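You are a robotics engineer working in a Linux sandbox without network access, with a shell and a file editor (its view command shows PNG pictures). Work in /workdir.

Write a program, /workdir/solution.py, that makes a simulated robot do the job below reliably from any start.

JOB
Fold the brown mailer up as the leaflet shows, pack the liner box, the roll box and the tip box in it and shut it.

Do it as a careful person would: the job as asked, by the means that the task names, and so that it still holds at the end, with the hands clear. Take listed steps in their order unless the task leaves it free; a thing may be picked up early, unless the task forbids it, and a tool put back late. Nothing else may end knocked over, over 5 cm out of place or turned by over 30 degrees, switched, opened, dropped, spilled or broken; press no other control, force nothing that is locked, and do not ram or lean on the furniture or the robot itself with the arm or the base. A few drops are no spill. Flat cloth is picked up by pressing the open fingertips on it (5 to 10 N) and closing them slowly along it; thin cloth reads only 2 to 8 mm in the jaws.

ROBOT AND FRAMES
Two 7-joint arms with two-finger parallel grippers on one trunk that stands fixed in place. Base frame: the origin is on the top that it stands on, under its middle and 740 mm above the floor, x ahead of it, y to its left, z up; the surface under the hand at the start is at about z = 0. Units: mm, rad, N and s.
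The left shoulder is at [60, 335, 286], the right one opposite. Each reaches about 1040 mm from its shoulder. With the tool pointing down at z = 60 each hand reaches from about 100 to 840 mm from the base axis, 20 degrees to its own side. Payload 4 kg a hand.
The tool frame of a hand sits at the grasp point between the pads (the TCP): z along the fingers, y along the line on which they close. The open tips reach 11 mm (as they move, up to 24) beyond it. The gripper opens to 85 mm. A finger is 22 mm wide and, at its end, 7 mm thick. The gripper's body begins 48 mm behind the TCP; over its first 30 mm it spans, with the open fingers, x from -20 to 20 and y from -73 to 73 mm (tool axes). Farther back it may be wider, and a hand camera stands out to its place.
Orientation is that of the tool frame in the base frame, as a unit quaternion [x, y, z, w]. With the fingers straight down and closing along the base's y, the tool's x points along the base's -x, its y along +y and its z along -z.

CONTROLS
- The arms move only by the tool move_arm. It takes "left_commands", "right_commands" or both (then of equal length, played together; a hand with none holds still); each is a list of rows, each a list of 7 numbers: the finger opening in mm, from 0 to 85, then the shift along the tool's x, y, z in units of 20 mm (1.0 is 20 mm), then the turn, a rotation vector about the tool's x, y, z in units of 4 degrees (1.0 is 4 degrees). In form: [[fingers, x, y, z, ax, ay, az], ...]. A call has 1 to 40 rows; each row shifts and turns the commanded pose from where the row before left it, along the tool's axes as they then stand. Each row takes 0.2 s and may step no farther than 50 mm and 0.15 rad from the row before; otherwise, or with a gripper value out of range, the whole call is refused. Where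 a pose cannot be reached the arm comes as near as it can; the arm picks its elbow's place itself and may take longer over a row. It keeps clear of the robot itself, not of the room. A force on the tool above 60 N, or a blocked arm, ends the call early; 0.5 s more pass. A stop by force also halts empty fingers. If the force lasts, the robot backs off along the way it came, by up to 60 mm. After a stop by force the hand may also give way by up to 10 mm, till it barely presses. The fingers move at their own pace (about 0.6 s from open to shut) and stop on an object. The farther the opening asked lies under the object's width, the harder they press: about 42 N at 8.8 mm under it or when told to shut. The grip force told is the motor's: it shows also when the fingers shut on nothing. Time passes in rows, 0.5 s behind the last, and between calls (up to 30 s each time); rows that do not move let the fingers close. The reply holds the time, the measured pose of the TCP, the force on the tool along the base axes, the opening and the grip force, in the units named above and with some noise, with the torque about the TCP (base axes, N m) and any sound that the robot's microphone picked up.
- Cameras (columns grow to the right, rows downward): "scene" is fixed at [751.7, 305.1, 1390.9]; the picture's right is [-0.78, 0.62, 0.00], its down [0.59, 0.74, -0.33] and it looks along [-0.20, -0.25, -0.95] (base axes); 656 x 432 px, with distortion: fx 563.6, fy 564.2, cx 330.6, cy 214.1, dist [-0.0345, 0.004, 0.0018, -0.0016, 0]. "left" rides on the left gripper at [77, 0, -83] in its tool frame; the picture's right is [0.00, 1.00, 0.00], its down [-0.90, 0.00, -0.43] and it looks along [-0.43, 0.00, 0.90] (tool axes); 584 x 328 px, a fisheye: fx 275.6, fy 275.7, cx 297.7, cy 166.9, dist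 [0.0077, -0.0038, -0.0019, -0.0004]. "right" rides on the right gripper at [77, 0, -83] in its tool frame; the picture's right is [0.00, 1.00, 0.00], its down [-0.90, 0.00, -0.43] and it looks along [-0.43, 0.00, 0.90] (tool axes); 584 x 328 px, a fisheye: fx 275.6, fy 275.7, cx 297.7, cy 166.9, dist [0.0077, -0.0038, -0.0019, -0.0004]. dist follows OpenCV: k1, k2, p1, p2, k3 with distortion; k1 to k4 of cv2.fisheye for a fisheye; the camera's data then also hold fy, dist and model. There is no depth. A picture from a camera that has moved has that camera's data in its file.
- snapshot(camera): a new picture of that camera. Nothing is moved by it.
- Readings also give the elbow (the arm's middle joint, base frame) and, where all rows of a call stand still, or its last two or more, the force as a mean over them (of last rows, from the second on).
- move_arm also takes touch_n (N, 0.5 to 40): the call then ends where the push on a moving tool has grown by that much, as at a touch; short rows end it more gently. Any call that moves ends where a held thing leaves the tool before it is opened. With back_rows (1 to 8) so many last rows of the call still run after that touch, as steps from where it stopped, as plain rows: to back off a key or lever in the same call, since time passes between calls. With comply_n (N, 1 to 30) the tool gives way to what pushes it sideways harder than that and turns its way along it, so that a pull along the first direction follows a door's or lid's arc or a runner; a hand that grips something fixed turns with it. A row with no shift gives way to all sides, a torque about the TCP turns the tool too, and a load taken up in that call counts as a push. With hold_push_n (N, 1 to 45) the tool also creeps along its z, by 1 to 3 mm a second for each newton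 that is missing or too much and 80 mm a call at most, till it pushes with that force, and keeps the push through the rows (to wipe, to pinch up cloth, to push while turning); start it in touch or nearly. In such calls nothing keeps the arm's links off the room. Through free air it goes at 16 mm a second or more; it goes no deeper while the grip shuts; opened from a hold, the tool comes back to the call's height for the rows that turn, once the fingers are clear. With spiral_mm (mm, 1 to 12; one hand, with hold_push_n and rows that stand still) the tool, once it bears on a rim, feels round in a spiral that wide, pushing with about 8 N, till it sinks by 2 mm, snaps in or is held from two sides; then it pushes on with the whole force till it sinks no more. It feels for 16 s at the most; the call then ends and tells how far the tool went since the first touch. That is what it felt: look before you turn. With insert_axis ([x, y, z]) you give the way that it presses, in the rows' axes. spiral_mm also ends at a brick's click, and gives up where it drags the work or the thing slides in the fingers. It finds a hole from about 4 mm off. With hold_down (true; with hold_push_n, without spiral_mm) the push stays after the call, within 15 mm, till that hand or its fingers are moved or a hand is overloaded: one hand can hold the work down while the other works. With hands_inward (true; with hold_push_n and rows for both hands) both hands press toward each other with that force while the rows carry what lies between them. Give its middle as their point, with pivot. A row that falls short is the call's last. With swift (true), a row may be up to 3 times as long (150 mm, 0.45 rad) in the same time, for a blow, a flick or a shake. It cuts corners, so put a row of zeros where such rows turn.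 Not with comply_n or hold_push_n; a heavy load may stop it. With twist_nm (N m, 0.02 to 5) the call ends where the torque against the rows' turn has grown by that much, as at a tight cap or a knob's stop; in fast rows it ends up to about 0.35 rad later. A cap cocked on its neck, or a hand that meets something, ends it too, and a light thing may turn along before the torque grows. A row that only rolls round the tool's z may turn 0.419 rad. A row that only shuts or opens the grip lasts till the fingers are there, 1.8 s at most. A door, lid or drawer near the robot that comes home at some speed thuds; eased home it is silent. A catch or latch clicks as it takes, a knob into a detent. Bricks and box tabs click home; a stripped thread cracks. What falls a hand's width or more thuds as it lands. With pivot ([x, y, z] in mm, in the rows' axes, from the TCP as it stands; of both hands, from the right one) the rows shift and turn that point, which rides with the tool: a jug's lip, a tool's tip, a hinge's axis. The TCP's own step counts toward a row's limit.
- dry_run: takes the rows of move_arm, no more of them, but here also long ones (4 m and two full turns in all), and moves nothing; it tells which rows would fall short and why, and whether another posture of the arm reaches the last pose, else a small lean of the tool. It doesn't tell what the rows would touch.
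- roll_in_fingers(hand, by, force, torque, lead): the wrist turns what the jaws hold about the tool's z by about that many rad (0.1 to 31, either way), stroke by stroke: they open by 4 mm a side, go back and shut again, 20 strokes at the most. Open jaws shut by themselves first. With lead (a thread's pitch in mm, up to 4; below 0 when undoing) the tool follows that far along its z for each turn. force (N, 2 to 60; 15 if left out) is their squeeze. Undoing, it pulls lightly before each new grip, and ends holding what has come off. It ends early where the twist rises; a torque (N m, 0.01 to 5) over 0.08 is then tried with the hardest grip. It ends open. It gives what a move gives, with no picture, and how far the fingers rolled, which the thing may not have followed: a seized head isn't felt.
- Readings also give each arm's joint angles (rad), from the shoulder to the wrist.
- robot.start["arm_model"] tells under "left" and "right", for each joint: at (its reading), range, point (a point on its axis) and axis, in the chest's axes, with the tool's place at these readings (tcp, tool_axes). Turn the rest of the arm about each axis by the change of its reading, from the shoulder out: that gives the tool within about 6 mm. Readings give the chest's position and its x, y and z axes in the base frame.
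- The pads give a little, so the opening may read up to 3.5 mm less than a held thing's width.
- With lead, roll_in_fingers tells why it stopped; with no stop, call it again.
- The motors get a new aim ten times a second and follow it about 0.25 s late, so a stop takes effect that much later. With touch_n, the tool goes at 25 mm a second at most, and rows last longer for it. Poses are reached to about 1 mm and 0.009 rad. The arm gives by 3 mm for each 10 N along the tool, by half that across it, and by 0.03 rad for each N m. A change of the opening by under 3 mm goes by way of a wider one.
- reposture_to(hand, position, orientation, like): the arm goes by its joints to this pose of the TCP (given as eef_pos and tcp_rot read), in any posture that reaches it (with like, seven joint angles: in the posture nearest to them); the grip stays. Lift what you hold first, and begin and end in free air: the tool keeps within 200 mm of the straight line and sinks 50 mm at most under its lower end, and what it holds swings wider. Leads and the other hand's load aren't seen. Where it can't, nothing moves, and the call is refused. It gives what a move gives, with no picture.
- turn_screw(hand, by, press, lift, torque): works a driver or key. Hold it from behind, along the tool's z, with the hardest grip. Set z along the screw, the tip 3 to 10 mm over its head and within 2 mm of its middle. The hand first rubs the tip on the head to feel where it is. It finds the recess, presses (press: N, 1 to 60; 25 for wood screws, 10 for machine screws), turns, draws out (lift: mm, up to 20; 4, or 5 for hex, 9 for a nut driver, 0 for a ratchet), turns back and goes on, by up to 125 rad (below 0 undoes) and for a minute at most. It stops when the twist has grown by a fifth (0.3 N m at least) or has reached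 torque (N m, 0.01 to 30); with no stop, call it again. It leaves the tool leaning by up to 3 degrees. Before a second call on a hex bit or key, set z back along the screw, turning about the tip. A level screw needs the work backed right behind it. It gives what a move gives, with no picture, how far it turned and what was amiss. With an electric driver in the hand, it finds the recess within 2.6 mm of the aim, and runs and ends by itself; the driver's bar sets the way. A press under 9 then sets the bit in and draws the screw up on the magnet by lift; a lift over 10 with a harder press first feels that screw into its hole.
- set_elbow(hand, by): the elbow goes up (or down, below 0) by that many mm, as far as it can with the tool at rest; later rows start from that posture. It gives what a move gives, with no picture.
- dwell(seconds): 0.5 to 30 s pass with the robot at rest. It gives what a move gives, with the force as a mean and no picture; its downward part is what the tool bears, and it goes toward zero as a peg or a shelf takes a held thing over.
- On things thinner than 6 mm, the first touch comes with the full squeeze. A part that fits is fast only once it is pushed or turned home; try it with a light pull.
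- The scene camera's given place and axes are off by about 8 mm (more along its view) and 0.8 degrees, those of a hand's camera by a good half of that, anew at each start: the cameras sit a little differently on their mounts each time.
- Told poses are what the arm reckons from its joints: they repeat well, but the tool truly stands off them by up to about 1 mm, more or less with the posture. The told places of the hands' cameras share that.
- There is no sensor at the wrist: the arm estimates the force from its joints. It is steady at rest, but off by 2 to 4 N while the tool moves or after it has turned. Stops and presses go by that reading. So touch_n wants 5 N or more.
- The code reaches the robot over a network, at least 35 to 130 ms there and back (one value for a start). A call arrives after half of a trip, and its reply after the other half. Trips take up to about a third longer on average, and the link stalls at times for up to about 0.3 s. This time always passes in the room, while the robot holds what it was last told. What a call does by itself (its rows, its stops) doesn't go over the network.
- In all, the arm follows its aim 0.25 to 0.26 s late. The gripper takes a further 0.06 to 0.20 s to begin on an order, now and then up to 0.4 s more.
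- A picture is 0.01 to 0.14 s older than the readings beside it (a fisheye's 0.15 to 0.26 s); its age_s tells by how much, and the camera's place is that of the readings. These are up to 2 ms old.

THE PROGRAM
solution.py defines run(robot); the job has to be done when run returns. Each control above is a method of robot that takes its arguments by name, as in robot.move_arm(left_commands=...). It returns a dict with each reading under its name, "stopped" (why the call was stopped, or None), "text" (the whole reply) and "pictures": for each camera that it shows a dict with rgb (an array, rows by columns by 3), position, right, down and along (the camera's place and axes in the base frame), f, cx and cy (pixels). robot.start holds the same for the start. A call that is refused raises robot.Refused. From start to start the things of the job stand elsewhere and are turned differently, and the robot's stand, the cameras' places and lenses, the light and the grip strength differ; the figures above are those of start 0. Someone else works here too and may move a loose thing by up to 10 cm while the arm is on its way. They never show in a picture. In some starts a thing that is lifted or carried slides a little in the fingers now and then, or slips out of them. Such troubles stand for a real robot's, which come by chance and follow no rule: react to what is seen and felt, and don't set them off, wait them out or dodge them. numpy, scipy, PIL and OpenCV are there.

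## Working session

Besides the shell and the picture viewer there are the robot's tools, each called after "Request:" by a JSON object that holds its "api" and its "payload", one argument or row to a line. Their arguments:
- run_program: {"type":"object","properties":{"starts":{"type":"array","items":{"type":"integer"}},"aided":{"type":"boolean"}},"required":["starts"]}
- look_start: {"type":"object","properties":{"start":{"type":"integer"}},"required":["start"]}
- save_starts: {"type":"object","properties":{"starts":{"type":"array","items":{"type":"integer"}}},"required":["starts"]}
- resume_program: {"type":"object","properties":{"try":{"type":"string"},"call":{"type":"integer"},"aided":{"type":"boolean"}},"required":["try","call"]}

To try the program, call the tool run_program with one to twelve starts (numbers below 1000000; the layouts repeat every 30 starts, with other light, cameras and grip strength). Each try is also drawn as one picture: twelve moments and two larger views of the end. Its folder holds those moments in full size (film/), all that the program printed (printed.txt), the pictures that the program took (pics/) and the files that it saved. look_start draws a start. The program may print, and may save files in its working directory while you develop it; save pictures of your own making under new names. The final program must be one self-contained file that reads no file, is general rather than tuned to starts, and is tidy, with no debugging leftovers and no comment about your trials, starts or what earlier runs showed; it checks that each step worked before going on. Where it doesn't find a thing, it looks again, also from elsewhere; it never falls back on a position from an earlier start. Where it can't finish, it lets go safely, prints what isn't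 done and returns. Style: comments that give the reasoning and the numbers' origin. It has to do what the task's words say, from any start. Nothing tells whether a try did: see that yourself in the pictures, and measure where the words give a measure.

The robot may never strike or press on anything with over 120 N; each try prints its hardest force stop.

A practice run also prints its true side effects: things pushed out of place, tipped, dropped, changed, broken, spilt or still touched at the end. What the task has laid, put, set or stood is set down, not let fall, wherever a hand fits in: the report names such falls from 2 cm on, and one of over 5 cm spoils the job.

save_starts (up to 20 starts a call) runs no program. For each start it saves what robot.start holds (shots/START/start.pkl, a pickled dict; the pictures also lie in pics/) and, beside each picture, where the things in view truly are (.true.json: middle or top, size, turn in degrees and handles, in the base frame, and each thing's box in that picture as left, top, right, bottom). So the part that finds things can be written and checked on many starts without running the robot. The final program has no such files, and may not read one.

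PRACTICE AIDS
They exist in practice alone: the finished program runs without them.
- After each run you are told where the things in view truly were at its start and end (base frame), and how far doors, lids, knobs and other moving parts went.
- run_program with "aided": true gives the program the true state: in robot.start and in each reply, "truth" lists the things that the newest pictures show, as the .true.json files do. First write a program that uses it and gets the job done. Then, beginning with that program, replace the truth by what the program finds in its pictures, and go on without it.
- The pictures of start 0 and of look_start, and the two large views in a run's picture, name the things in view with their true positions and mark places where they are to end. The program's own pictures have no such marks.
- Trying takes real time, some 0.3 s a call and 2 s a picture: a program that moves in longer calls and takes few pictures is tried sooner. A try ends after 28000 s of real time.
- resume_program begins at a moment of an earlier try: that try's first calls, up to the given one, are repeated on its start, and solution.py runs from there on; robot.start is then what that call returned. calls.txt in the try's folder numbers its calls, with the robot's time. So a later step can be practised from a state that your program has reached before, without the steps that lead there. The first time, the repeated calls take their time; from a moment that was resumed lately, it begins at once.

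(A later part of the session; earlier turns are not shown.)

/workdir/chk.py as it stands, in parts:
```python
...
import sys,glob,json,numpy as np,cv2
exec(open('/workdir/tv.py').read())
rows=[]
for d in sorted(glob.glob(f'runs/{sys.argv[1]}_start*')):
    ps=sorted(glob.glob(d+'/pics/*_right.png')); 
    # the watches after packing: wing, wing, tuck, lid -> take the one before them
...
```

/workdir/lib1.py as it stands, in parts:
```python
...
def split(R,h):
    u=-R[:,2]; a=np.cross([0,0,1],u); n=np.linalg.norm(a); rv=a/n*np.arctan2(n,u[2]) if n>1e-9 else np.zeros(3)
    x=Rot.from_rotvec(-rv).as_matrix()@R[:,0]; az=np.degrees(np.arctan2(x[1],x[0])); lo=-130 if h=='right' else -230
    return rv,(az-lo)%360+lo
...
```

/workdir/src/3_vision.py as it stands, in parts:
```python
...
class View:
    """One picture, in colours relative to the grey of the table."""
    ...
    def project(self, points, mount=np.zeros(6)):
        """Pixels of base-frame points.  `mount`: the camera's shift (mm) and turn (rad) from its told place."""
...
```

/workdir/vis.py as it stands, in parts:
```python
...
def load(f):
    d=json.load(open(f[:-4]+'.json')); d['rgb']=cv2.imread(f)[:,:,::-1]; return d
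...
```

```bash
cd /workdir && sed -n 1262,1540p solution.py
```

```text
#
# A crease springs back to about 0.63 of how far it was bent (less 7 degrees),
# and most of that set comes within 10 s.  So a fold that has to stand at 90 is
# bent to about 150 and held there.  A flat panel gives no hold from above: a
# fingertip is pressed against its edge, and friction carries the edge up while
# the other hand keeps the blank from sliding.

SET_TIME = 10


def feel_edge(arms, hand, inward, overhang=.3):
    """From 6 above the table beside a panel, feel for the table and then for the panel's edge.  Gives the tip there.

    Beyond the table's edge the tip goes to height `overhang` instead.
    """
    if arms.feel(hand, 0, 0, -10):
        arms.go(hand, arms.pose(hand).shifted(0, 0, .3))
    else:
        arms.go(hand, arms.pose(hand).shifted(0, 0, overhang - arms.pose(hand).tip[2]))
    if not arms.feel(hand, *(23 * vec(*inward))):
        raise Trouble("felt no card's edge")
    return arms.pose(hand).tip


def hold_base(arms, hand, x, y, R):
    """Press the base on the table with 40 N, which resists some 20 N of sideways push."""
    arms.travel({hand: tip_over(x, y, 6, R)}, 130)
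    arms.press(hand, 40)


def fold_front(bench, attempt):
    """The left hand raises the front wall, beside its thumb notch; the right one leans out of its way."""
    arms = bench.arms
    edge = vec(0, -130, 0)

    def at(angle, radius, tilt=15, off=-1.5):
        """The finger's side at that radius from the crease, the wall standing at that angle."""
        y = edge[1] + WALL - radius * cosd(angle) + off * sind(angle)
        z = edge[2] + HALF_CARD + radius * sind(angle) + off * cosd(angle)
        return tip_at((-30, y, z), lean(0, -tilt, 90), 0, (11, 0, 0))

    arms.travel({'right': tip_over(-10, 12, 6, lean(10, 42, 180)), 'left': at(0, 80, 0).shifted(0, 0, 6)}, 120)
    arms.press('right', 40)
    if bench.mailer.angles['front'] < 20:
        edge = feel_edge(arms, 'left', (0, 1, 0)) + (0, 11, 0)
        # Aimed 11 inside the edge, the arm's give presses on it with some 13 N; the blank creeps a little.
        arms.go('left', *[at(0, 60, 0, -1.2)] * 3, step=3)
        creep = arms.tip('left')[1] + 10 - edge[1]
        arms.go('left', *[at(angle, 60 + angle / 60, 0, -1.2) for angle in range(4, 61, 8)])
        # Let go, the wall rests at about 28 degrees, and the finger gets under it.
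        arms.go('left', at(60, 80, 0), at(40, 90, 8), at(8, 85), step=15)
        edge[1] += creep
    arms.go('left', at(20, 58), *[at(angle, 55) for angle in range(30, 155, 12)], *[at(155, 55)] * 3, step=15)
    arms.wait(SET_TIME)
    arms.go('left', *[at(angle, 55) for angle in range(145, 50, -12)], at(60, 100), step=20)
    arms.let_go('right')
    arms.go('right', arms.pose('right').shifted(0, 20, 55))


def fold_back(bench, attempt):
    """The right hand lifts the lid by the far edge of its wing, bends it up from below, and then gets behind the back wall."""
    arms = bench.arms
    # The wing's far edge, near its crease, and that edge's normal.
    corner, normal = vec(103, 232.7, 0), vec(.316, .949, 0)
    square = upright(heading(normal))

    def at(x, y, z, to_x, to_y):
        return tip_at((x, y, z), lean(to_x, to_y, 90), 0, (-11, 0, 0))

    def under_wing(angle, radius, tilt):
        """Polar about the back wall's crease.  The lean outward lets the tuck flap pass the gripper's links."""
        return at(110, HALF_WIDTH + radius * cosd(angle), HALF_CARD + radius * sind(angle), 27, tilt)

    def on_wall(angle, radius=55, tilt=32):
        return at(45, HALF_WIDTH + radius * cosd(angle) + HALF_CARD * sind(angle),
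                  HALF_CARD + radius * sind(angle) - HALF_CARD * cosd(angle), 10, tilt)

    elevation = bench.mailer.angles['back'] + bench.mailer.angles['lid']
    flat, behind = elevation < 5, at(110, 270, 60, 27, 20)
    start = tip_at(corner + 9 * normal + (0, 0, 6), square, 0, (-11, 0, 0)) if flat else behind.shifted(90, 0, 0)
    arms.travel({'left': tip_over(45, -20, 6, lean(-10, -15, -90)), 'right': start}, 130 if flat else 300)
    arms.press('left', 40)
    if flat:
        # A lid that overhangs the table droops a little.
        edge = feel_edge(arms, 'right', -normal, (-3, .3, -7)[attempt % 3]) - 11 * normal

        def lifting(angle, preload=8):
            arm = turn((1, 0, 0), angle) @ (vec(0, 102.6, -1.2) - preload * normal)
            return tip_at(edge - (0, 102.6, -1.2) + arm, square, 0, (-11, 0, 0))

        arms.go('right', *[lifting(0)] * 3, step=3)
        arms.go('right', *[lifting(angle) for angle in range(4, 53, 6)])
        arms.go('right', lifting(52, -10), at(110, 248, 45, 14, 12), step=15)
    if elevation < 35:
        arc = [under_wing(*place) for place in ((6, 170, 22), (15, 165, 24), (28, 158, 27), (40, 152, 27), (52, 146, 25),
                                                (65, 142, 22), (78, 140, 18), (90, 140, 15), (100, 140, 15))]
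        arms.go('right', at(110, 248, 14, 27, 22), *arc, *arc[-1:] * 8, step=15)
        # Let go, the wall rests at about 35 degrees.  A tip that slid sideways instead would catch in the wing's crease.
        arms.go('right', *arc[7:2:-1], behind, step=25)
    arms.go('right', at(45, 260, 30, 14, 20), at(45, 180, 26, 12, 28), on_wall(24, 62), on_wall(36, 60),
            on_wall(48, 58), on_wall(62), step=15)
    arms.go('right', *map(on_wall, (76, 88, 100, 112, 124, 136, 147, 160, 160, 160)), step=15)
    arms.wait(SET_TIME)
    away = on_wall(75).shifted(0, 90, 30)
    arms.go('right', *map(on_wall, range(150, 70, -12)), away, away.shifted(170, 50, 30), step=20)
    arms.let_go('left')


# An ear's lower edge runs 2 mm over the flat side wall and jams on it if the
# wall it hangs on is tipped.  So the finger pushes low at first, leaning away.
# Per step: the ear's angle, the contact's distance from its crease and height, the hand's lean outward and to +Y.
EAR_STROKES = {
    'back ear': ((0, 50, 20, 31, -7), (25, 50, 23, 28, -7), (50, 47, 28, 22, -9), (80, 44, 30, 15, -9),
                 (110, 42, 30, 12, -7), (135, 42, 30, 10, -7), (155, 42, 30, 10, -10)),
    'front ear': ((0, 48, 12, -9, -13), (25, 48, 15, -3, -13), (50, 46, 24, 4, -10), (80, 42, 28, 10, -3),
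                  (110, 42, 28, 12, 2), (135, 42, 28, 12, 4), (153, 42, 28, 12, 5)),
}


def fold_ears(bench, side):
    """Swing both ears of one side in, while the other hand holds the base."""
    arms, hand = bench.arms, HAND[side]
    hold_base(arms, OTHER[hand], -side * 37, 0, lean(-side, 0, -90))
    for ear, end in (('back ear', 1), ('front ear', -1)):
        if bench.mailer.angles[ear, side] > 70:
            continue
        # At the back the hand comes in under the wing, with its camera outward.
        azimuth = 90 - 90 * side if end > 0 else -90
        x, y, z, to_x, to_y = (146, 112, 22, 32, -10) if end > 0 else (140, -114, 11, -10, -13)
        behind = tip_at((side * x, y, z), lean(side * to_x, to_y, azimuth))
        stroke = []
        for angle, radius, height, to_x, to_y in EAR_STROKES[ear]:
            R = turn((1, 0, 0), end * (89 if angle < 30 else 87)) @ turn((0, 1, 0), -side * angle)
            point = vec(side * 95, end * HALF_WIDTH, HALF_CARD) + R @ (side * radius, end * height, -HALF_CARD)
            stroke.append(tip_against(point, -R[:, 2], lean(side * to_x, to_y, azimuth)))
        arms.travel({hand: behind.shifted(side * 45, 0, 10) if end > 0 else behind}, 110)
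        arms.go(hand, behind, behind.shifted(0, -end * 21, 0), *stroke[:3], step=10)
        arms.go(hand, *stroke[3:], stroke[-1], step=15)
        arms.wait(SET_TIME)
        arms.go(hand, *stroke[5:2:-1], stroke[3].shifted(side * 25, 0, 0), stroke[3].shifted(side * 45, 0, 70), step=25)
    if bench.mailer.angles['inner wall', side] < 14:
        crease_inner_wall(arms, side)
    arms.let_go(OTHER[hand])


def side_finger(side, x, z, tilt, gap=0):
    """The back of the inner fingertip at (x, z), across the middle of a side wall, the hand leaning outward by `tilt`."""
    return tip_at((side * x, -6, z), lean(side * tilt, 0, -90), gap, (0, side * (gap / 2 + 7), 0))


def crease_inner_wall(arms, side):
    """Bend an inner wall up to 60 degrees; it then rests at about 28, with room for a finger under it.

    The side has to lie flat on the table for this, or the crease 7 mm farther in gives way instead.
    """
    hand = HAND[side]

    def at(x, z):
        """The finger's flat side at (x, z): its back would ride up on the card.  The camera points away from the leaflet."""
        return tip_at((side * x, -6, z), upright(90 + 90 * side), 0, (11, 0, 0))

    def lifting(angle, radius=65):
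        """The crease is 73 inside the felt edge; 8 of preload make some 14 N."""
        return at(side * x - 11 - 73 + radius * cosd(angle) + 1.2 * sind(angle),
                  z + HALF_CARD + radius * sind(angle) - 1.2 * cosd(angle))

    # The hand turns out here, where its camera clears the other hand.
    arms.travel({hand: side_finger(side, 225, 90, 0)}, 110)
    arms.travel({hand: at(256, 6)}, 110)
    x, _, z = feel_edge(arms, hand, (-side, 0, 0), .8)
    arms.go(hand, *[lifting(0)] * 3, step=3)
    arms.go(hand, *map(lifting, range(4, 69, 8)))
    arms.go(hand, lifting(68, 85), at(235, 90), step=15)


def square_walls(bench, side):
    """Push the lid, with the back wall, and then the front wall upright.

    A side wall only rolls over the ears if these stand at 86 degrees or more.
    Creases keep any angle within some 7 degrees of their rest, and a lid bent
    forward once no longer weighs the back wall down.
    """
    arms, hand = bench.arms, HAND[side]

    def behind_lid(y, z):
        return tip_at((side * 70, y, z), upright(-90), 0, (11, 0, 0))

    def about_foot(angle):
        return behind_lid(HALF_WIDTH + 215 * cosd(angle), 215 * sind(angle))

    def about_rim(angle):
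        return behind_lid(56.5 + 150 * cosd(angle) + HALF_CARD * sind(angle), RIM + 150 * sind(angle))

    def before_wall(y, z=50):
        return tip_at((side * 75, y, z), lean(side * 8, -3, -90), 0, (-11, 0, 0))

    # The holding hand leans out of the lid's way.
    hold_base(arms, OTHER[hand], -side * 37, -3, lean(-side, -17, -90))
    arms.travel({hand: about_foot(33).shifted(side * 150, 0, 0)}, 300)
    arms.go(hand, about_foot(33))
    arms.go(hand, *map(about_foot, range(39, 82, 7)), *map(about_rim, (90, 100, 108, 116, 116)), step=15)
    above = about_rim(65).shifted(0, 0, 70)
    arms.go(hand, *map(about_rim, (100, 85, 65)), above, above.shifted(side * 130, -100, 0))
    arms.travel({hand: before_wall(-100)}, 110)
    arms.go(hand, before_wall(-60), before_wall(-60), before_wall(-80), step=10)
    arms.go(hand, before_wall(-80, 150), before_wall(-80, 150).shifted(side * 140, 0, 0))
    arms.let_go(OTHER[hand])
    bench.mailer.angles.update(front=89, back=88, lid=2)


# How a side stands that was rolled in but is not held by its tabs.
SPRUNG_BACK = {'outer wall': 50, 'wall top': 20, 'inner wall': 72}


def fold_side(bench, side):
    """Raise a side wall and roll it in over the ears till its tabs click."""
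    arms, hand = bench.arms, HAND[side]

    def at(x, z, tilt, gap=0):
        return side_finger(side, x, z, tilt, gap)

    def pads(outer, inner):
        """The two pads' tips at these (x, z)."""
        span, (x, z) = vec(*outer) - inner, (vec(*outer) + inner) / 2
        return tip_at((side * x, -6, z), lean(-side * heading(span), 0, -90), float(norm(span)))

    def on_outer_wall(angle, radius, tilt=35):
        return at(HALF_LENGTH + radius * cosd(angle), HALF_CARD + radius * sind(angle), tilt)

    def astride(y, z, tilt, gap):
        return tip_at((side * 95, y, z), lean(0, -tilt, -90), gap)

    angles = bench.mailer.angles
    if angles['wall top', side] + angles['inner wall', side] < 55:
        # Get under the inner wall and raise the outer wall by it.
        arms.travel({hand: at(260, 30, 12)}, 110)
        arms.go(hand, at(258, 10, 15), at(230, 12, 15), at(215, 24, 20), at(200, 36, 24), at(186, 48, 28),
                on_outer_wall(38, 100, 32), on_outer_wall(50, 100), on_outer_wall(62, 100), on_outer_wall(74, 102),
                on_outer_wall(85, 105), step=15)
        # The inner finger stays on the inner wall while the outer one opens down behind the outer wall ...
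        arms.go(hand, *[at(107, 106, 35, gap) for gap in (10, 20, 30, 40, 50, 60, 70, 70, 70)])
        arms.go(hand, at(90, 110, 35, 70), at(72, 110, 35, 70), pads((117, 65), (60, 105)), pads((112, 58), (53, 92)), step=10)
    else:
        # A side that has sprung back from a roll is gathered from outside, with one finger on each wall.
        gather = [pads((x, z), (x - 45, z + 32)) for x, z in ((215, 48), (150, 52), (134, 50), (120, 57), (106, 58))]
        arms.travel({hand: gather[0]}, 150)
        arms.go(hand, *gather[1:], step=10)
    angles.update({(name, side): angle for name, angle in SPRUNG_BACK.items()})
    # ... and then sweeps the inner wall down against it.
    arms.go(hand, *(pads(outer, inner) for outer, inner in (
        ((107, 52), (49, 79)), ((104, 46), (49, 66)), ((102, 42), (53, 55)), ((101, 38), (60, 45)),
        ((101, 35), (69, 38)), *[((100.5, 33), (78, 33))] * 2)))
    # The wall's top is still aslant.  The hand leans along the wall, loosely so as not to drag it,
    # then pinches the inner wall upright over its slots and presses the top down with its knuckles.
    clicks = arms.clicks
    try:
        arms.go(hand, astride(4, 31, 10, 19), *[astride(15, 28, 20, gap) for gap in (19, 15, 11, 7, 7, 7)],
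                astride(19, 18, 20, 7))
        arms.push(hand, 44)
        if arms.clicks < clicks + 2:
            arms.push(hand, 44)
        if arms.clicks < clicks + 2:
            # The arm's give makes 3 mm some 10 N more, still under the robot's limit of 60.
            arms.go(hand, *[arms.pose(hand).shifted(0, 0, -3)] * 6)
    finally:
        if arms.clicks > clicks:
            latched = {(name, side): 90 for name in (*SPRUNG_BACK, 'front ear', 'back ear')} | {'front': 90, 'back': 90}
            angles.update(latched)
            bench.mailer.fixed.update(latched)
    if arms.clicks == clicks:
        raise Trouble('the side wall did not click')
    # The tabs click some 7 degrees before the top is level.  Without the pinch's friction, a lighter push takes it home.
    arms.let_go(hand, 18)
    arms.push(hand, 32)
    leave_wall(arms, side)


def hold_wall(arms):
    """The left hand pinches the finished left wall and presses the mailer on the table by it."""
```

```bash
cd /workdir && sed -n 1688,1873p solution.py; sed -n 820,908p solution.py
```

```text
# ------------------------------------------------------------------ the job

def recover(bench):
    """Let go of everything gently: a box is set down where it is, a pinch opened, the hold on the mailer ended last."""
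    arms = bench.arms
    for hand in sorted(HANDS, key=lambda hand: hand in arms.pressing):
        try:
            if hand in arms.held:
                arms.feel(hand, 0, 0, -arms.tip(hand)[2], newtons=5)
                arms.go(hand, *[arms.pose(hand).opened(arms.held.pop(hand) + 8)] * 3)
            elif arms.gap(hand) > 1.2:
                # Card that springs back would wedge between fingers that are only half open.
                arms.let_go(hand, 30 if hand in arms.pressing else 85)
            elif hand in arms.pressing:
                arms.let_go(hand)
            spot = arms.aim[hand].tip * (1, 1, 0)
            if leeway(spot, POSTS) < 10:
                # Close beside a post, the robot will go neither up nor down.
                arms.go(hand, arms.frame.into(arms.aim[hand].shifted(*(40 * away_from(POSTS, spot)))))
            if arms.tip(hand)[2] < 280:
                arms.withdraw(hand, 130, least=70)
        except Trouble as trouble:
            print(f'While letting go: {trouble}')


def until(bench, what, step, done, tries=4):
    """Do a step, and again if `done` then finds that it did not work."""
    def guarded(action, *arguments):
        try:
            return action(*arguments)
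        except Trouble as trouble:
            print(f'{what}: {trouble}')
            recover(bench)
            return None

    for attempt in range(tries):
        guarded(step, attempt)
        worked = guarded(done)
        if worked or worked is None and done():
            return
    raise GiveUp(f'{what}: no success in {tries} tries')


def fold_until(bench, what, step, folds, least):
    """Fold till the pictures show the angles in `least`; `folds` is as for Bench.watch."""
    def done():
        bench.watch(folds)
        return all(bench.mailer.angles[name] >= angle for name, angle in least.items())

    until(bench, what, step, done)


def place_blank(bench):
    """Clear the blank's way of boxes, and slide and turn it to the workplace."""
    mailer = bench.mailer
    bench.arms.unwind()
    if not bench.survey(BOXES, blank=True):
        raise GiveUp('could not find the blank and all three boxes')
    # The table surely lies under the arms' feet, the blank's base and the boxes, and so between them.
    bench.footholds = [shoulder + 45 * vec(cosd(a), sind(a), 0) for shoulder in SHOULDER.values() for a in range(0, 360, 45)]
    bench.footholds += [vec(-40, 0, 0), *flat_outlines(mailer.frame)[0], *(frame.origin for frame in bench.boxes.values())]

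    def in_the_way(direction):
        room = swept_room(slide_path(mailer.frame, direction))
        return [name for name, frame in bench.boxes.items() if np.any(Plan.cover([box_corners(name, frame)[:4]]) & room)]

    direction = min((1, -1), key=lambda d: 70 * len(in_the_way(d)) + d * (WORKPLACE.yaw - mailer.frame.yaw) % 360)

    def step(attempt):
        bench.locate(BOXES)
        path = slide_path(mailer.frame, direction)
        if not in_the_way(direction):
            return slide_blank(bench, path)
        for name in in_the_way(direction):
            park(bench, name, cv2.dilate(swept_room(path), disc(2)))

    def done():
        views = bench.watch()
        seen = {name: bench.agreed_box(name, views) for name in BOXES}
        bench.boxes.update({name: frame for name, frame in seen.items() if frame})
        return norm(mailer.frame.origin - WORKPLACE.origin) < 15 and abs(wrap(mailer.frame.yaw - WORKPLACE.yaw)) < 4

    until(bench, 'Turning the blank', step, done, tries=14)


def raise_front(bench):
    ears = {('front ear', side): (-20, -40, 8) for side in HAND}
    fold_until(bench, 'Front wall', lambda attempt: fold_front(bench, attempt), {'front': (86, 0, 104), **ears}, {'front': 68})


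def raise_back(bench):
    folds = {'back': (78, 0, 96), 'lid': (-28, -48, 40), **{('back ear', side): (-16, -40, 8) for side in HAND}}
    fold_until(bench, 'Back wall', lambda attempt: fold_back(bench, attempt), folds, {'back': 62})


def swing_ears(bench):
    for side in HAND:
        ears, wall = [('back ear', side), ('front ear', side)], ('inner wall', side)
        fold_until(bench, 'Ears', lambda attempt: fold_ears(bench, side),
                   {**dict.fromkeys(ears, (87, -32, 96)), wall: (26, 0, 48)}, {**dict.fromkeys(ears, 70), wall: 14})


def roll_sides(bench):
    """The left wall, held by the base; then the right one, held by the left wall, as the hands would meet inside."""
    arms, mailer = bench.arms, bench.mailer

    def left_wall(attempt):
        if mailer.angles['lid'] < -12 or min(mailer.angles['front'], mailer.angles['back']) < 83:
            square_walls(bench, -1)
            bench.watch({'lid': (mailer.angles['lid'], -32, 24)})
        arms.spread_elbow('left')
        # Turned and leaning so, the holding hand keeps 20 from the other one's open fingers and 7 from the card.
        hold_base(arms, 'right', 29, -9, lean(13, -4, -60))
        fold_side(bench, -1)
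        arms.let_go('right')

    def right_wall(attempt):
        arms.spread_elbow('right')
        hold_wall(arms)
        fold_side(bench, 1)
        leave_wall(arms, -1)

    for side, step in ((-1, left_wall), (1, right_wall)):
        def done():
            loose = [name for name in SPRUNG_BACK if (name, side) not in mailer.fixed]
            folds = {(name, side): (mailer.angles[name, side], 0, SPRUNG_BACK[name] + 16) for name in loose}
            bench.watch({'lid': (mailer.angles['lid'], -32, 24), **folds})
            return not loose

        until(bench, f'The {HAND[side]} side wall', step, done)


def pack_boxes(bench):
    arms, mailer = bench.arms, bench.mailer

    def within(frame):
        return all(np.abs(mailer.frame.into(frame.origin)[:2]) < (72, 40))

    for name, (_, _, z, *_) in PLACES.items():
        def inside(views):
            return [misfit for view in views for misfit, frame in find_box(name, view, mailer.mounts[view.camera], z)
                    if within(frame)]

        def done():
            hands = [min(HANDS, key=lambda hand: norm(arms.aim[hand].p - mailer.frame.origin))]
            misfits = inside(bench.watch(hands=hands)) or inside(bench.look_from(*LOOKOUTS[2], hands))
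            # A box that shows only in part, as after a slip, counts as packed if it is nowhere on the table.
            return bool(misfits) and (min(misfits) < 6 or not bench.survey([name]) or within(bench.boxes[name]))

        until(bench, f'Packing the {name}', lambda attempt: pack(bench, name), done, tries=12)
    bench.watch()


def fold_wings(bench):
    for side in HAND:
        fold_until(bench, 'Wings', lambda attempt: fold_wing(bench, side),
                   {('wing', side): (94, -8, 104), 'lid': (-8, -32, 24)}, {('wing', side): 80})


def bend_tuck(bench):
    fold_until(bench, 'Tuck flap', lambda attempt: fold_tuck(bench, attempt),
               {'tuck': (58, 0, 80), 'lid': (-10, -32, 24)}, {'tuck': 35})


def close_lid(bench):
    fold_until(bench, 'Lid', lambda attempt: shut_lid(bench, attempt),
               {'lid': (90, 0, 90), 'tuck': (90, 10, 106)}, {'lid': 85})


STEPS = (('turn the blank', place_blank), ('raise the front wall', raise_front), ('raise the back wall', raise_back),
         ('fold the ears in', swing_ears), ('roll the side walls in', roll_sides), ('pack the boxes', pack_boxes),
         ('fold the wings', fold_wings), ('fold the tuck flap', bend_tuck), ('shut the lid', close_lid))


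def run(robot):
    bench = Bench(robot)
    for number, (_, step) in enumerate(STEPS):
        try:
            step(bench)
        except (GiveUp, Trouble) as reason:
            recover(bench)
            print(f'Stopped: {reason}.  Not done: ' + ', '.join(name for name, _ in STEPS[number:]) + '.')
            return
    print('The mailer is folded, packed and shut.')
FINGER_ROOM = (rectangle(240, 280, -30, 20), rectangle(-280, -240, -30, 20), rectangle(-50, -10, -160, -125))
# Middle of the two hands (x, y) and their cameras' azimuth.  The first three
# cover the table and show each camera the blank from opposite sides.
LOOKOUTS = ((325, 0, 180), (480, 0, 0), (260, 0, 0), (450, -200, 150), (330, 150, 30), (300, -250, 30))


class Bench:
    """Knows where the mailer and the boxes are, and looks for them."""

    def __init__(self, robot):
        self.arms, self.mailer = Arms(robot), Mailer()
        self.boxes = {}
        self.footholds = []

    def look_from(self, x, y, azimuth, hands=HANDS):
        """Pictures from 400 above the table; the tips clear the upright lid (251) and the leaflet (265)."""
        arms = self.arms
        arms.frame = BASE
        azimuths = {hand: attitude(arms.aim[hand].R, hand)[1] for hand in hands}
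        # A leaning hand straightens as it rises, or its wrist would be overbent.
        arms.move({hand: [arms.aim[hand]._replace(R=upright(azimuths[hand])).raised(314)] for hand in hands})
        places = {hand: vec(x, y - side * 140, 290) for side, hand in HAND.items() if hand in hands}
        arms.move(arms.route({hand: tip_at(place, upright(within_wrist(hand, place, azimuths[hand])))
                              for hand, place in places.items()}, 314))
        for hand in hands:
            arms.swing(hand, azimuth if hand == 'right' else -azimuth)
        return [arms.view(hand) for hand in hands]

    def survey(self, names, blank=False):
        """Look for these boxes, and the flat blank if asked, from more and more places.  Tells whether all were found."""
        views = []
        for number, lookout in enumerate(LOOKOUTS):
            views += self.look_from(*lookout)
            if number < 2:
                continue
            if blank:
                self.mailer.frame = find_blank(views)
                if self.mailer.frame is None or self.mailer.fit(views, calibrate=True) < .7:
                    continue
            found = {name: self.agreed_box(name, views) for name in names}
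            if None not in found.values():
                self.boxes.update(found)
                return True
            if number == 2:
                views.append(self.arms.view('scene'))
        return False

    def locate(self, names):
        missing = [name for name in names if name not in self.boxes]
        if missing and not self.survey(missing):
            raise GiveUp('could not find the ' + ' and the '.join(missing))

    def agreed_box(self, name, views):
        """The box's frame, if two views agree on it: the leaflet's drawings and things on the floor shift between views."""
        seen = [(misfit, frame, i) for i, view in enumerate(views)
                for misfit, frame in find_box(name, view, self.mailer.mounts[view.camera])]
        for misfit, frame, i in sorted(seen, key=lambda candidate: candidate[0]):
            if misfit < 6 and any(j != i and other_misfit < 12 and norm(other.origin - frame.origin) < 20
                                  for other_misfit, other, j in seen):
                return frame
        return None

    def watch(self, folds=None, hands=HANDS):
        """Locate the mailer and measure its folds.

        `folds` gives, for those just worked on, the angle that is expected and
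        the range to try.  Leaves the working frame on the mailer.
        """
        mailer, folds = self.mailer, folds or {}
        mailer.angles.update({name: angles[0] for name, angles in folds.items()})
        before = mailer.frame, dict(mailer.angles)
        free = [name for name in PANELS if name in folds or mailer.angles[name] and name not in mailer.fixed]
        views = []
        for lookout in LOOKOUTS[:2]:
            views += self.look_from(*lookout, hands)
            for anew in (False, True):
                mailer.frame, mailer.angles = before[0], dict(before[1])
                if anew:
                    mailer.search(views)
                    if not any(mailer.angles.values()):
                        mailer.frame = find_blank(views) or mailer.frame
                for name in [*folds] * 2:
                    mailer.scan(views, name, *folds[name][1:])
                if mailer.fit(views, free) > .6:
                    self.arms.frame = mailer.frame
                    return views
        raise GiveUp('the mailer is not where it was, or not in the shape that it should have')
```

View /workdir/runs/066_start154/film.png

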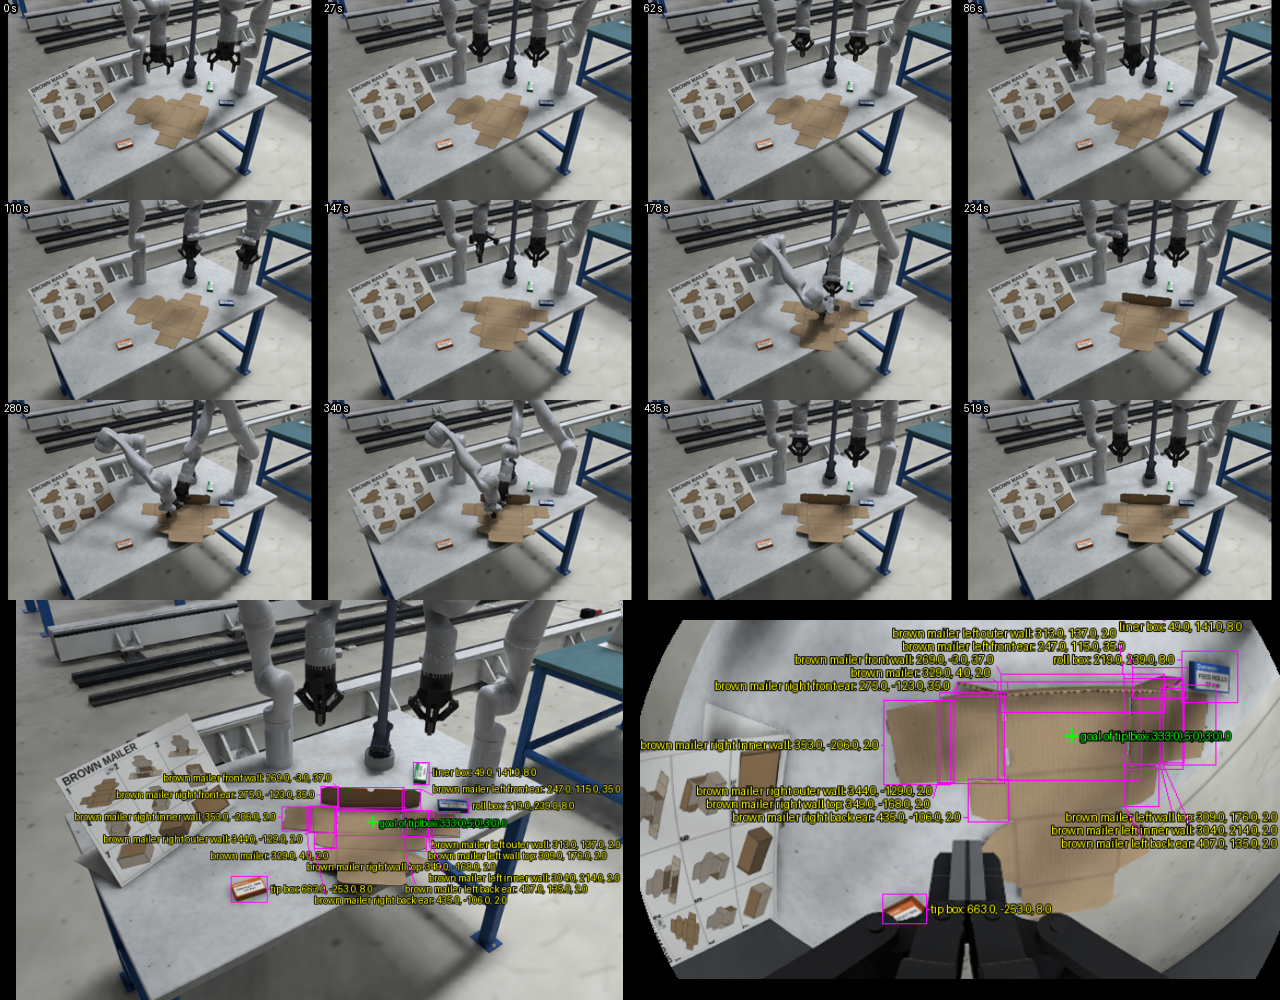

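View /workdir/runs/066_start164/film.png

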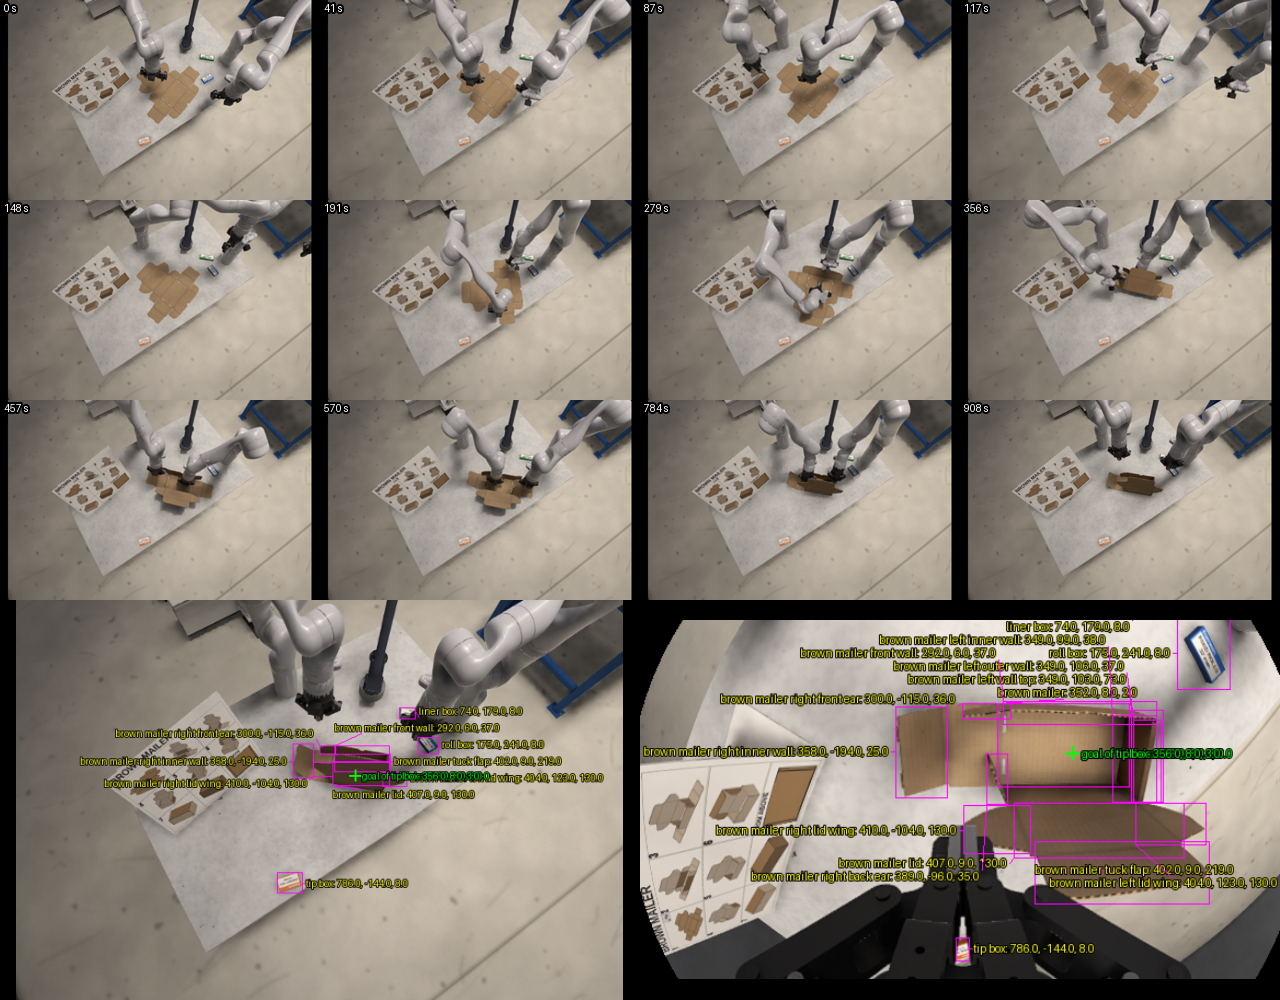

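```bash
cd /workdir && cat tv.py | head -20; ls runs/066_start154/pics/*.png runs/066_start164/pics/*.png | xargs -n1 basename | tr '\n' ' '; echo; sed -n 40,104p runs/066_start154/calls.txt | tr '\n' ';'; echo; sed -n 419,508p solution.py; ls runs/066_start154 runs/066_start154/film
```

```text
import glob,pickle,json,time,sys
exec(''.join(open(f).read() for f in sorted(glob.glob('/workdir/src/*.py'))))
from vis import load
np.set_printoptions(precision=1,suppress=True,linewidth=200)
def truth(n):
    T={}
    for c in('scene','left','right'):
        for t in json.load(open(f'shots/{n}/pics/000_{c}.true.json'))['things']: T[t['name']]=t
    return T
def draw(m,v,k=1):
    im=np.ascontiguousarray(np.asarray(v.picture['rgb'],np.uint8)[:,:,::-1]); im=cv2.resize(im,None,fx=k,fy=k,interpolation=cv2.INTER_CUBIC)
    p=m.pixels(v,m.frame,m.angles); i,nn,at,f=outline_offsets(v,p,3); q=p.reshape(-1,2)[i]
    for a,b,ok in zip(q,at,f): cv2.circle(im,tuple(np.round((a+.5)*k-.5).astype(int).tolist()),1,(0,255,0) if ok and norm(a-b)<2 else (0,0,255),-1)
    return im
000_left.png 000_right.png 000_scene.png 009_left.png 010_right.png 017_left.png 018_right.png 024_left.png 025_right.png 026_scene.png 034_left.png 035_right.png 043_left.png 044_right.png 058_left.png 059_right.png 085_left.png 086_right.png 112_left.png 113_right.png 131_left.png 132_right.png 150_left.png 151_right.png 168_left.png 169_right.png 000_left.png 000_right.png 000_scene.png 009_left.png 010_right.png 017_left.png 018_right.png 024_left.png 025_right.png 026_scene.png 034_left.png 035_right.png 043_left.png 044_right.png 052_right.png 071_left.png 072_right.png 086_left.png 087_right.png 101_left.png 102_right.png 126_left.png 127_right.png 152_left.png 153_right.png 174_left.png 175_right.png 194_left.png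 195_right.png 227_left.png 228_right.png 244_left.png 245_right.png 268_left.png 269_right.png 292_left.png 293_right.png 316_left.png 317_right.png 340_left.png 341_right.png 364_left.png 365_right.png 
40 147.2 s reposture_to;41 152.8 s reposture_to;42 152.9 s snapshot;43 152.9 s snapshot;44 158.7 s reposture_to;45 168.6 s reposture_to;46 172.5 s move_arm;47 174.7 s move_arm;48 176.1 s move_arm;49 176.9 s move_arm;50 178.5 s move_arm;51 180.2 s move_arm;52 182.4 s move_arm;53 185.0 s move_arm;54 188.9 s move_arm;55 199.5 s dwell;56 202.3 s move_arm;57 203.0 s move_arm;58 204.0 s move_arm;59 206.0 s move_arm;60 208.9 s move_arm;61 218.1 s reposture_to;62 223.2 s reposture_to;63 223.2 s snapshot;64 223.3 s snapshot;65 234.4 s reposture_to;66 239.2 s move_arm;67 241.4 s move_arm;68 242.9 s move_arm;69 243.7 s move_arm;70 245.6 s move_arm;71 247.2 s move_arm;72 249.6 s move_arm;73 251.5 s move_arm;74 259.1 s move_arm;75 262.3 s move_arm;76 266.8 s move_arm;77 269.4 s move_arm;78 280.0 s dwell;79 284.7 s move_arm;80 285.5 s move_arm;81 287.9 s move_arm;82 292.5 s move_arm;83 293.7 s reposture_to;84 303.6 s reposture_to;85 303.7 s snapshot;86 303.8 s snapshot;87 313.4 s reposture_to;88 319.1 s move_arm;89 321.3 s move_arm;90 329.7 s move_arm;91 333.3 s move_arm;92 337.8 s move_arm;93 340.4 s move_arm;94 351.0 s dwell;95 355.7 s move_arm;96 356.5 s move_arm;97 358.7 s move_arm;98 362.9 s move_arm;99 366.3 s reposture_to;100 375.5 s reposture_to;101 375.6 s snapshot;102 375.6 s snapshot;103 385.3 s reposture_to;104 391.2 s move_arm;


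class Mailer:
    """What is known of the mailer (its frame and fold angles) and of how the cameras sit on their mounts."""
    # The hand cameras are off by some 4.5 mm and 0.45 degrees, the scene camera by about twice that.
    MOUNT_SPREAD = vec(4, 4, 4, .008, .008, .008)

    def __init__(self):
        self.frame, self.angles = None, {name: 0. for name in PANELS}
        self.fixed = set()
        self.mounts = {camera: np.zeros(6) for camera in (*HANDS, 'scene')}

    def pixels(self, view, frame, angles):
        return view.project(folded_edges(frame, angles), self.mounts[view.camera])

    def overlap(self, views, frame, angles):
        """Card pixels inside the modelled silhouette, less the others inside it."""
        return sum(np.sum(view.card - .5, where=view.silhouette(self.pixels(view, frame, angles)) > 0)
                   for view in views)

    def scan(self, views, name, low, high):
        """Set one angle to where the silhouette suits best; among equals, nearest to what was expected."""
        self.angles[name] = max(
            [self.angles[name], *np.arange(low, high + 1., 8)],
            key=lambda a: self.overlap(views, self.frame, {**self.angles, name: a}) - abs(a - self.angles[name]))

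    def search(self, views):
        """Find the mailer anew in its present shape, in case it was moved: up to 120 mm and 36 degrees."""
        for shift, steps, twist in ((30, 4, 18), (10, 2, 6)):
            shifts = np.arange(-steps, steps + 1) * shift
            self.frame = max((self.frame.moved(dx, dy, k * twist) for dx in shifts for dy in shifts for k in range(-2, 3)),
                             key=lambda frame: self.overlap(views, frame, self.angles))

    def fit(self, views, free=(), calibrate=False, reaches=(16, 12, 8, 6, 4, 4, 3, 3)):
        """Draw the modelled silhouette onto the card's edges.  Gives the share of it that lies on them.

        Gauss-Newton with Cauchy weights, over the frame, the `free` angles and
        the mounts.  As the blank's size is known, views with the wrists turned
        opposite ways tell a camera's error from the blank's place; that
        calibrates the mounts.  Later they only give by a fifth of their spread,
        so that cameras which still disagree by a few mm are averaged.
        """
        cameras = sorted({view.camera for view in views})
        start = np.concatenate([[0, 0, 0], [self.angles[name] for name in free], *(self.mounts[c] for c in cameras)])
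        spread = np.concatenate([[100, 100, 30], [8] * len(free), *[self.MOUNT_SPREAD / (1 if calibrate else 5)] * len(cameras)])
        expected = np.where(calibrate & (np.arange(len(start)) >= 3 + len(free)), 0, start)

        def unpack(x):
            mounts = {**self.mounts, **dict(zip(cameras, x[3 + len(free):].reshape(-1, 6)))}
            return self.frame.moved(*x[:3]), {**self.angles, **dict(zip(free, x[3:]))}, mounts

        def pixels(x):
            frame, angles, mounts = unpack(x)
            points = folded_edges(frame, angles)
            return [view.project(points, mounts[view.camera]) for view in views]

        x = start
        for reach in reaches:
            modelled = pixels(x)
            edges = [outline_offsets(view, p, reach) for view, p in zip(views, modelled)]
            found = np.concatenate([edge[3] for edge in edges])

            def misses(projected):
                return np.concatenate([np.sum((at - p.reshape(-1, 2)[index]) * normals, axis=1)
                                       for p, (index, normals, at, _) in zip(projected, edges)])

            miss = misses(modelled)
            slopes = np.column_stack([(miss - misses(pixels(x + step))) * 200 for step in np.diag(spread / 200)])
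            change = np.zeros(len(x))
            for scale in (reach / 2, reach / 4, reach / 4):
                # Neighbouring points share their errors, hence the weight of a quarter.
                weight = .25 * found / (1 + ((miss - slopes @ change) / scale) ** 2)
                change = np.linalg.solve(slopes.T @ (slopes * weight[:, None]) + np.eye(len(x)),
                                         slopes.T @ (miss * weight) + (expected - x) / spread)
            x = x + change * spread
        self.frame, self.angles, mounts = unpack(x)
        if calibrate:
            self.mounts = mounts
        return np.sum(found & (np.abs(miss) < 2)) / max(len(found), 100)


# -------------------------------------------------------------------- moving

# The last joint stops where the camera points back at the arm's own elbow, so
# each hand turns only within the full circle that begins at this azimuth.
AZIMUTH_FROM = {'right': -130, 'left': -230}
# By the arm model, the wrist lies 310 behind the TCP and keeps 243 to 735 from the shoulder.
WRIST = 310
REACH = (260, 718)

runs/066_start154:
calls.txt
film
film.png
pics
printed.txt
solution.py

runs/066_start154/film:
00_0s.png
01_27s.png
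02_62s.png
03_86s.png
04_110s.png
05_147s.png
06_178s.png
07_234s.png
08_280s.png
09_340s.png
10_435s.png
11_519s.png
```

```bash
cd /workdir && cat > mont.py <<'E'
import sys,glob,json,numpy as np,cv2
exec(open('/workdir/tv.py').read())
d=sys.argv[1]; ps=sorted(glob.glob(d+'/pics/*_'+sys.argv[2]+'.png'))[int(sys.argv[3]):]
T=[]
for p in ps:
    J=json.load(open(p[:-3]+'json')); im=cv2.imread(p); J['rgb']=im[...,::-1]; J.setdefault('model','fisheye')
    v=View('right',J); c=v.project(np.array([[400.,0,20]]))[0].astype(int)
    pad=cv2.copyMakeBorder(im,300,300,300,300,cv2.BORDER_CONSTANT); a=cv2.resize(pad[c[1]+300-120:c[1]+300+110,c[0]+300-160:c[0]+300+160],(520,374),interpolation=cv2.INTER_CUBIC)
    cv2.putText(a,p.split('/')[-1],(4,18),0,.6,(0,255,255),2); T.append(a)
while len(T)%3: T.append(0*T[0])
cv2.imwrite(sys.argv[4],np.vstack([np.hstack(T[i:i+3]) for i in range(0,len(T),3)]))
E
python mont.py runs/066_start154 right -6 m154.png; python mont.py runs/066_start164 right -12 m164.png
```

```text
(no output)
```

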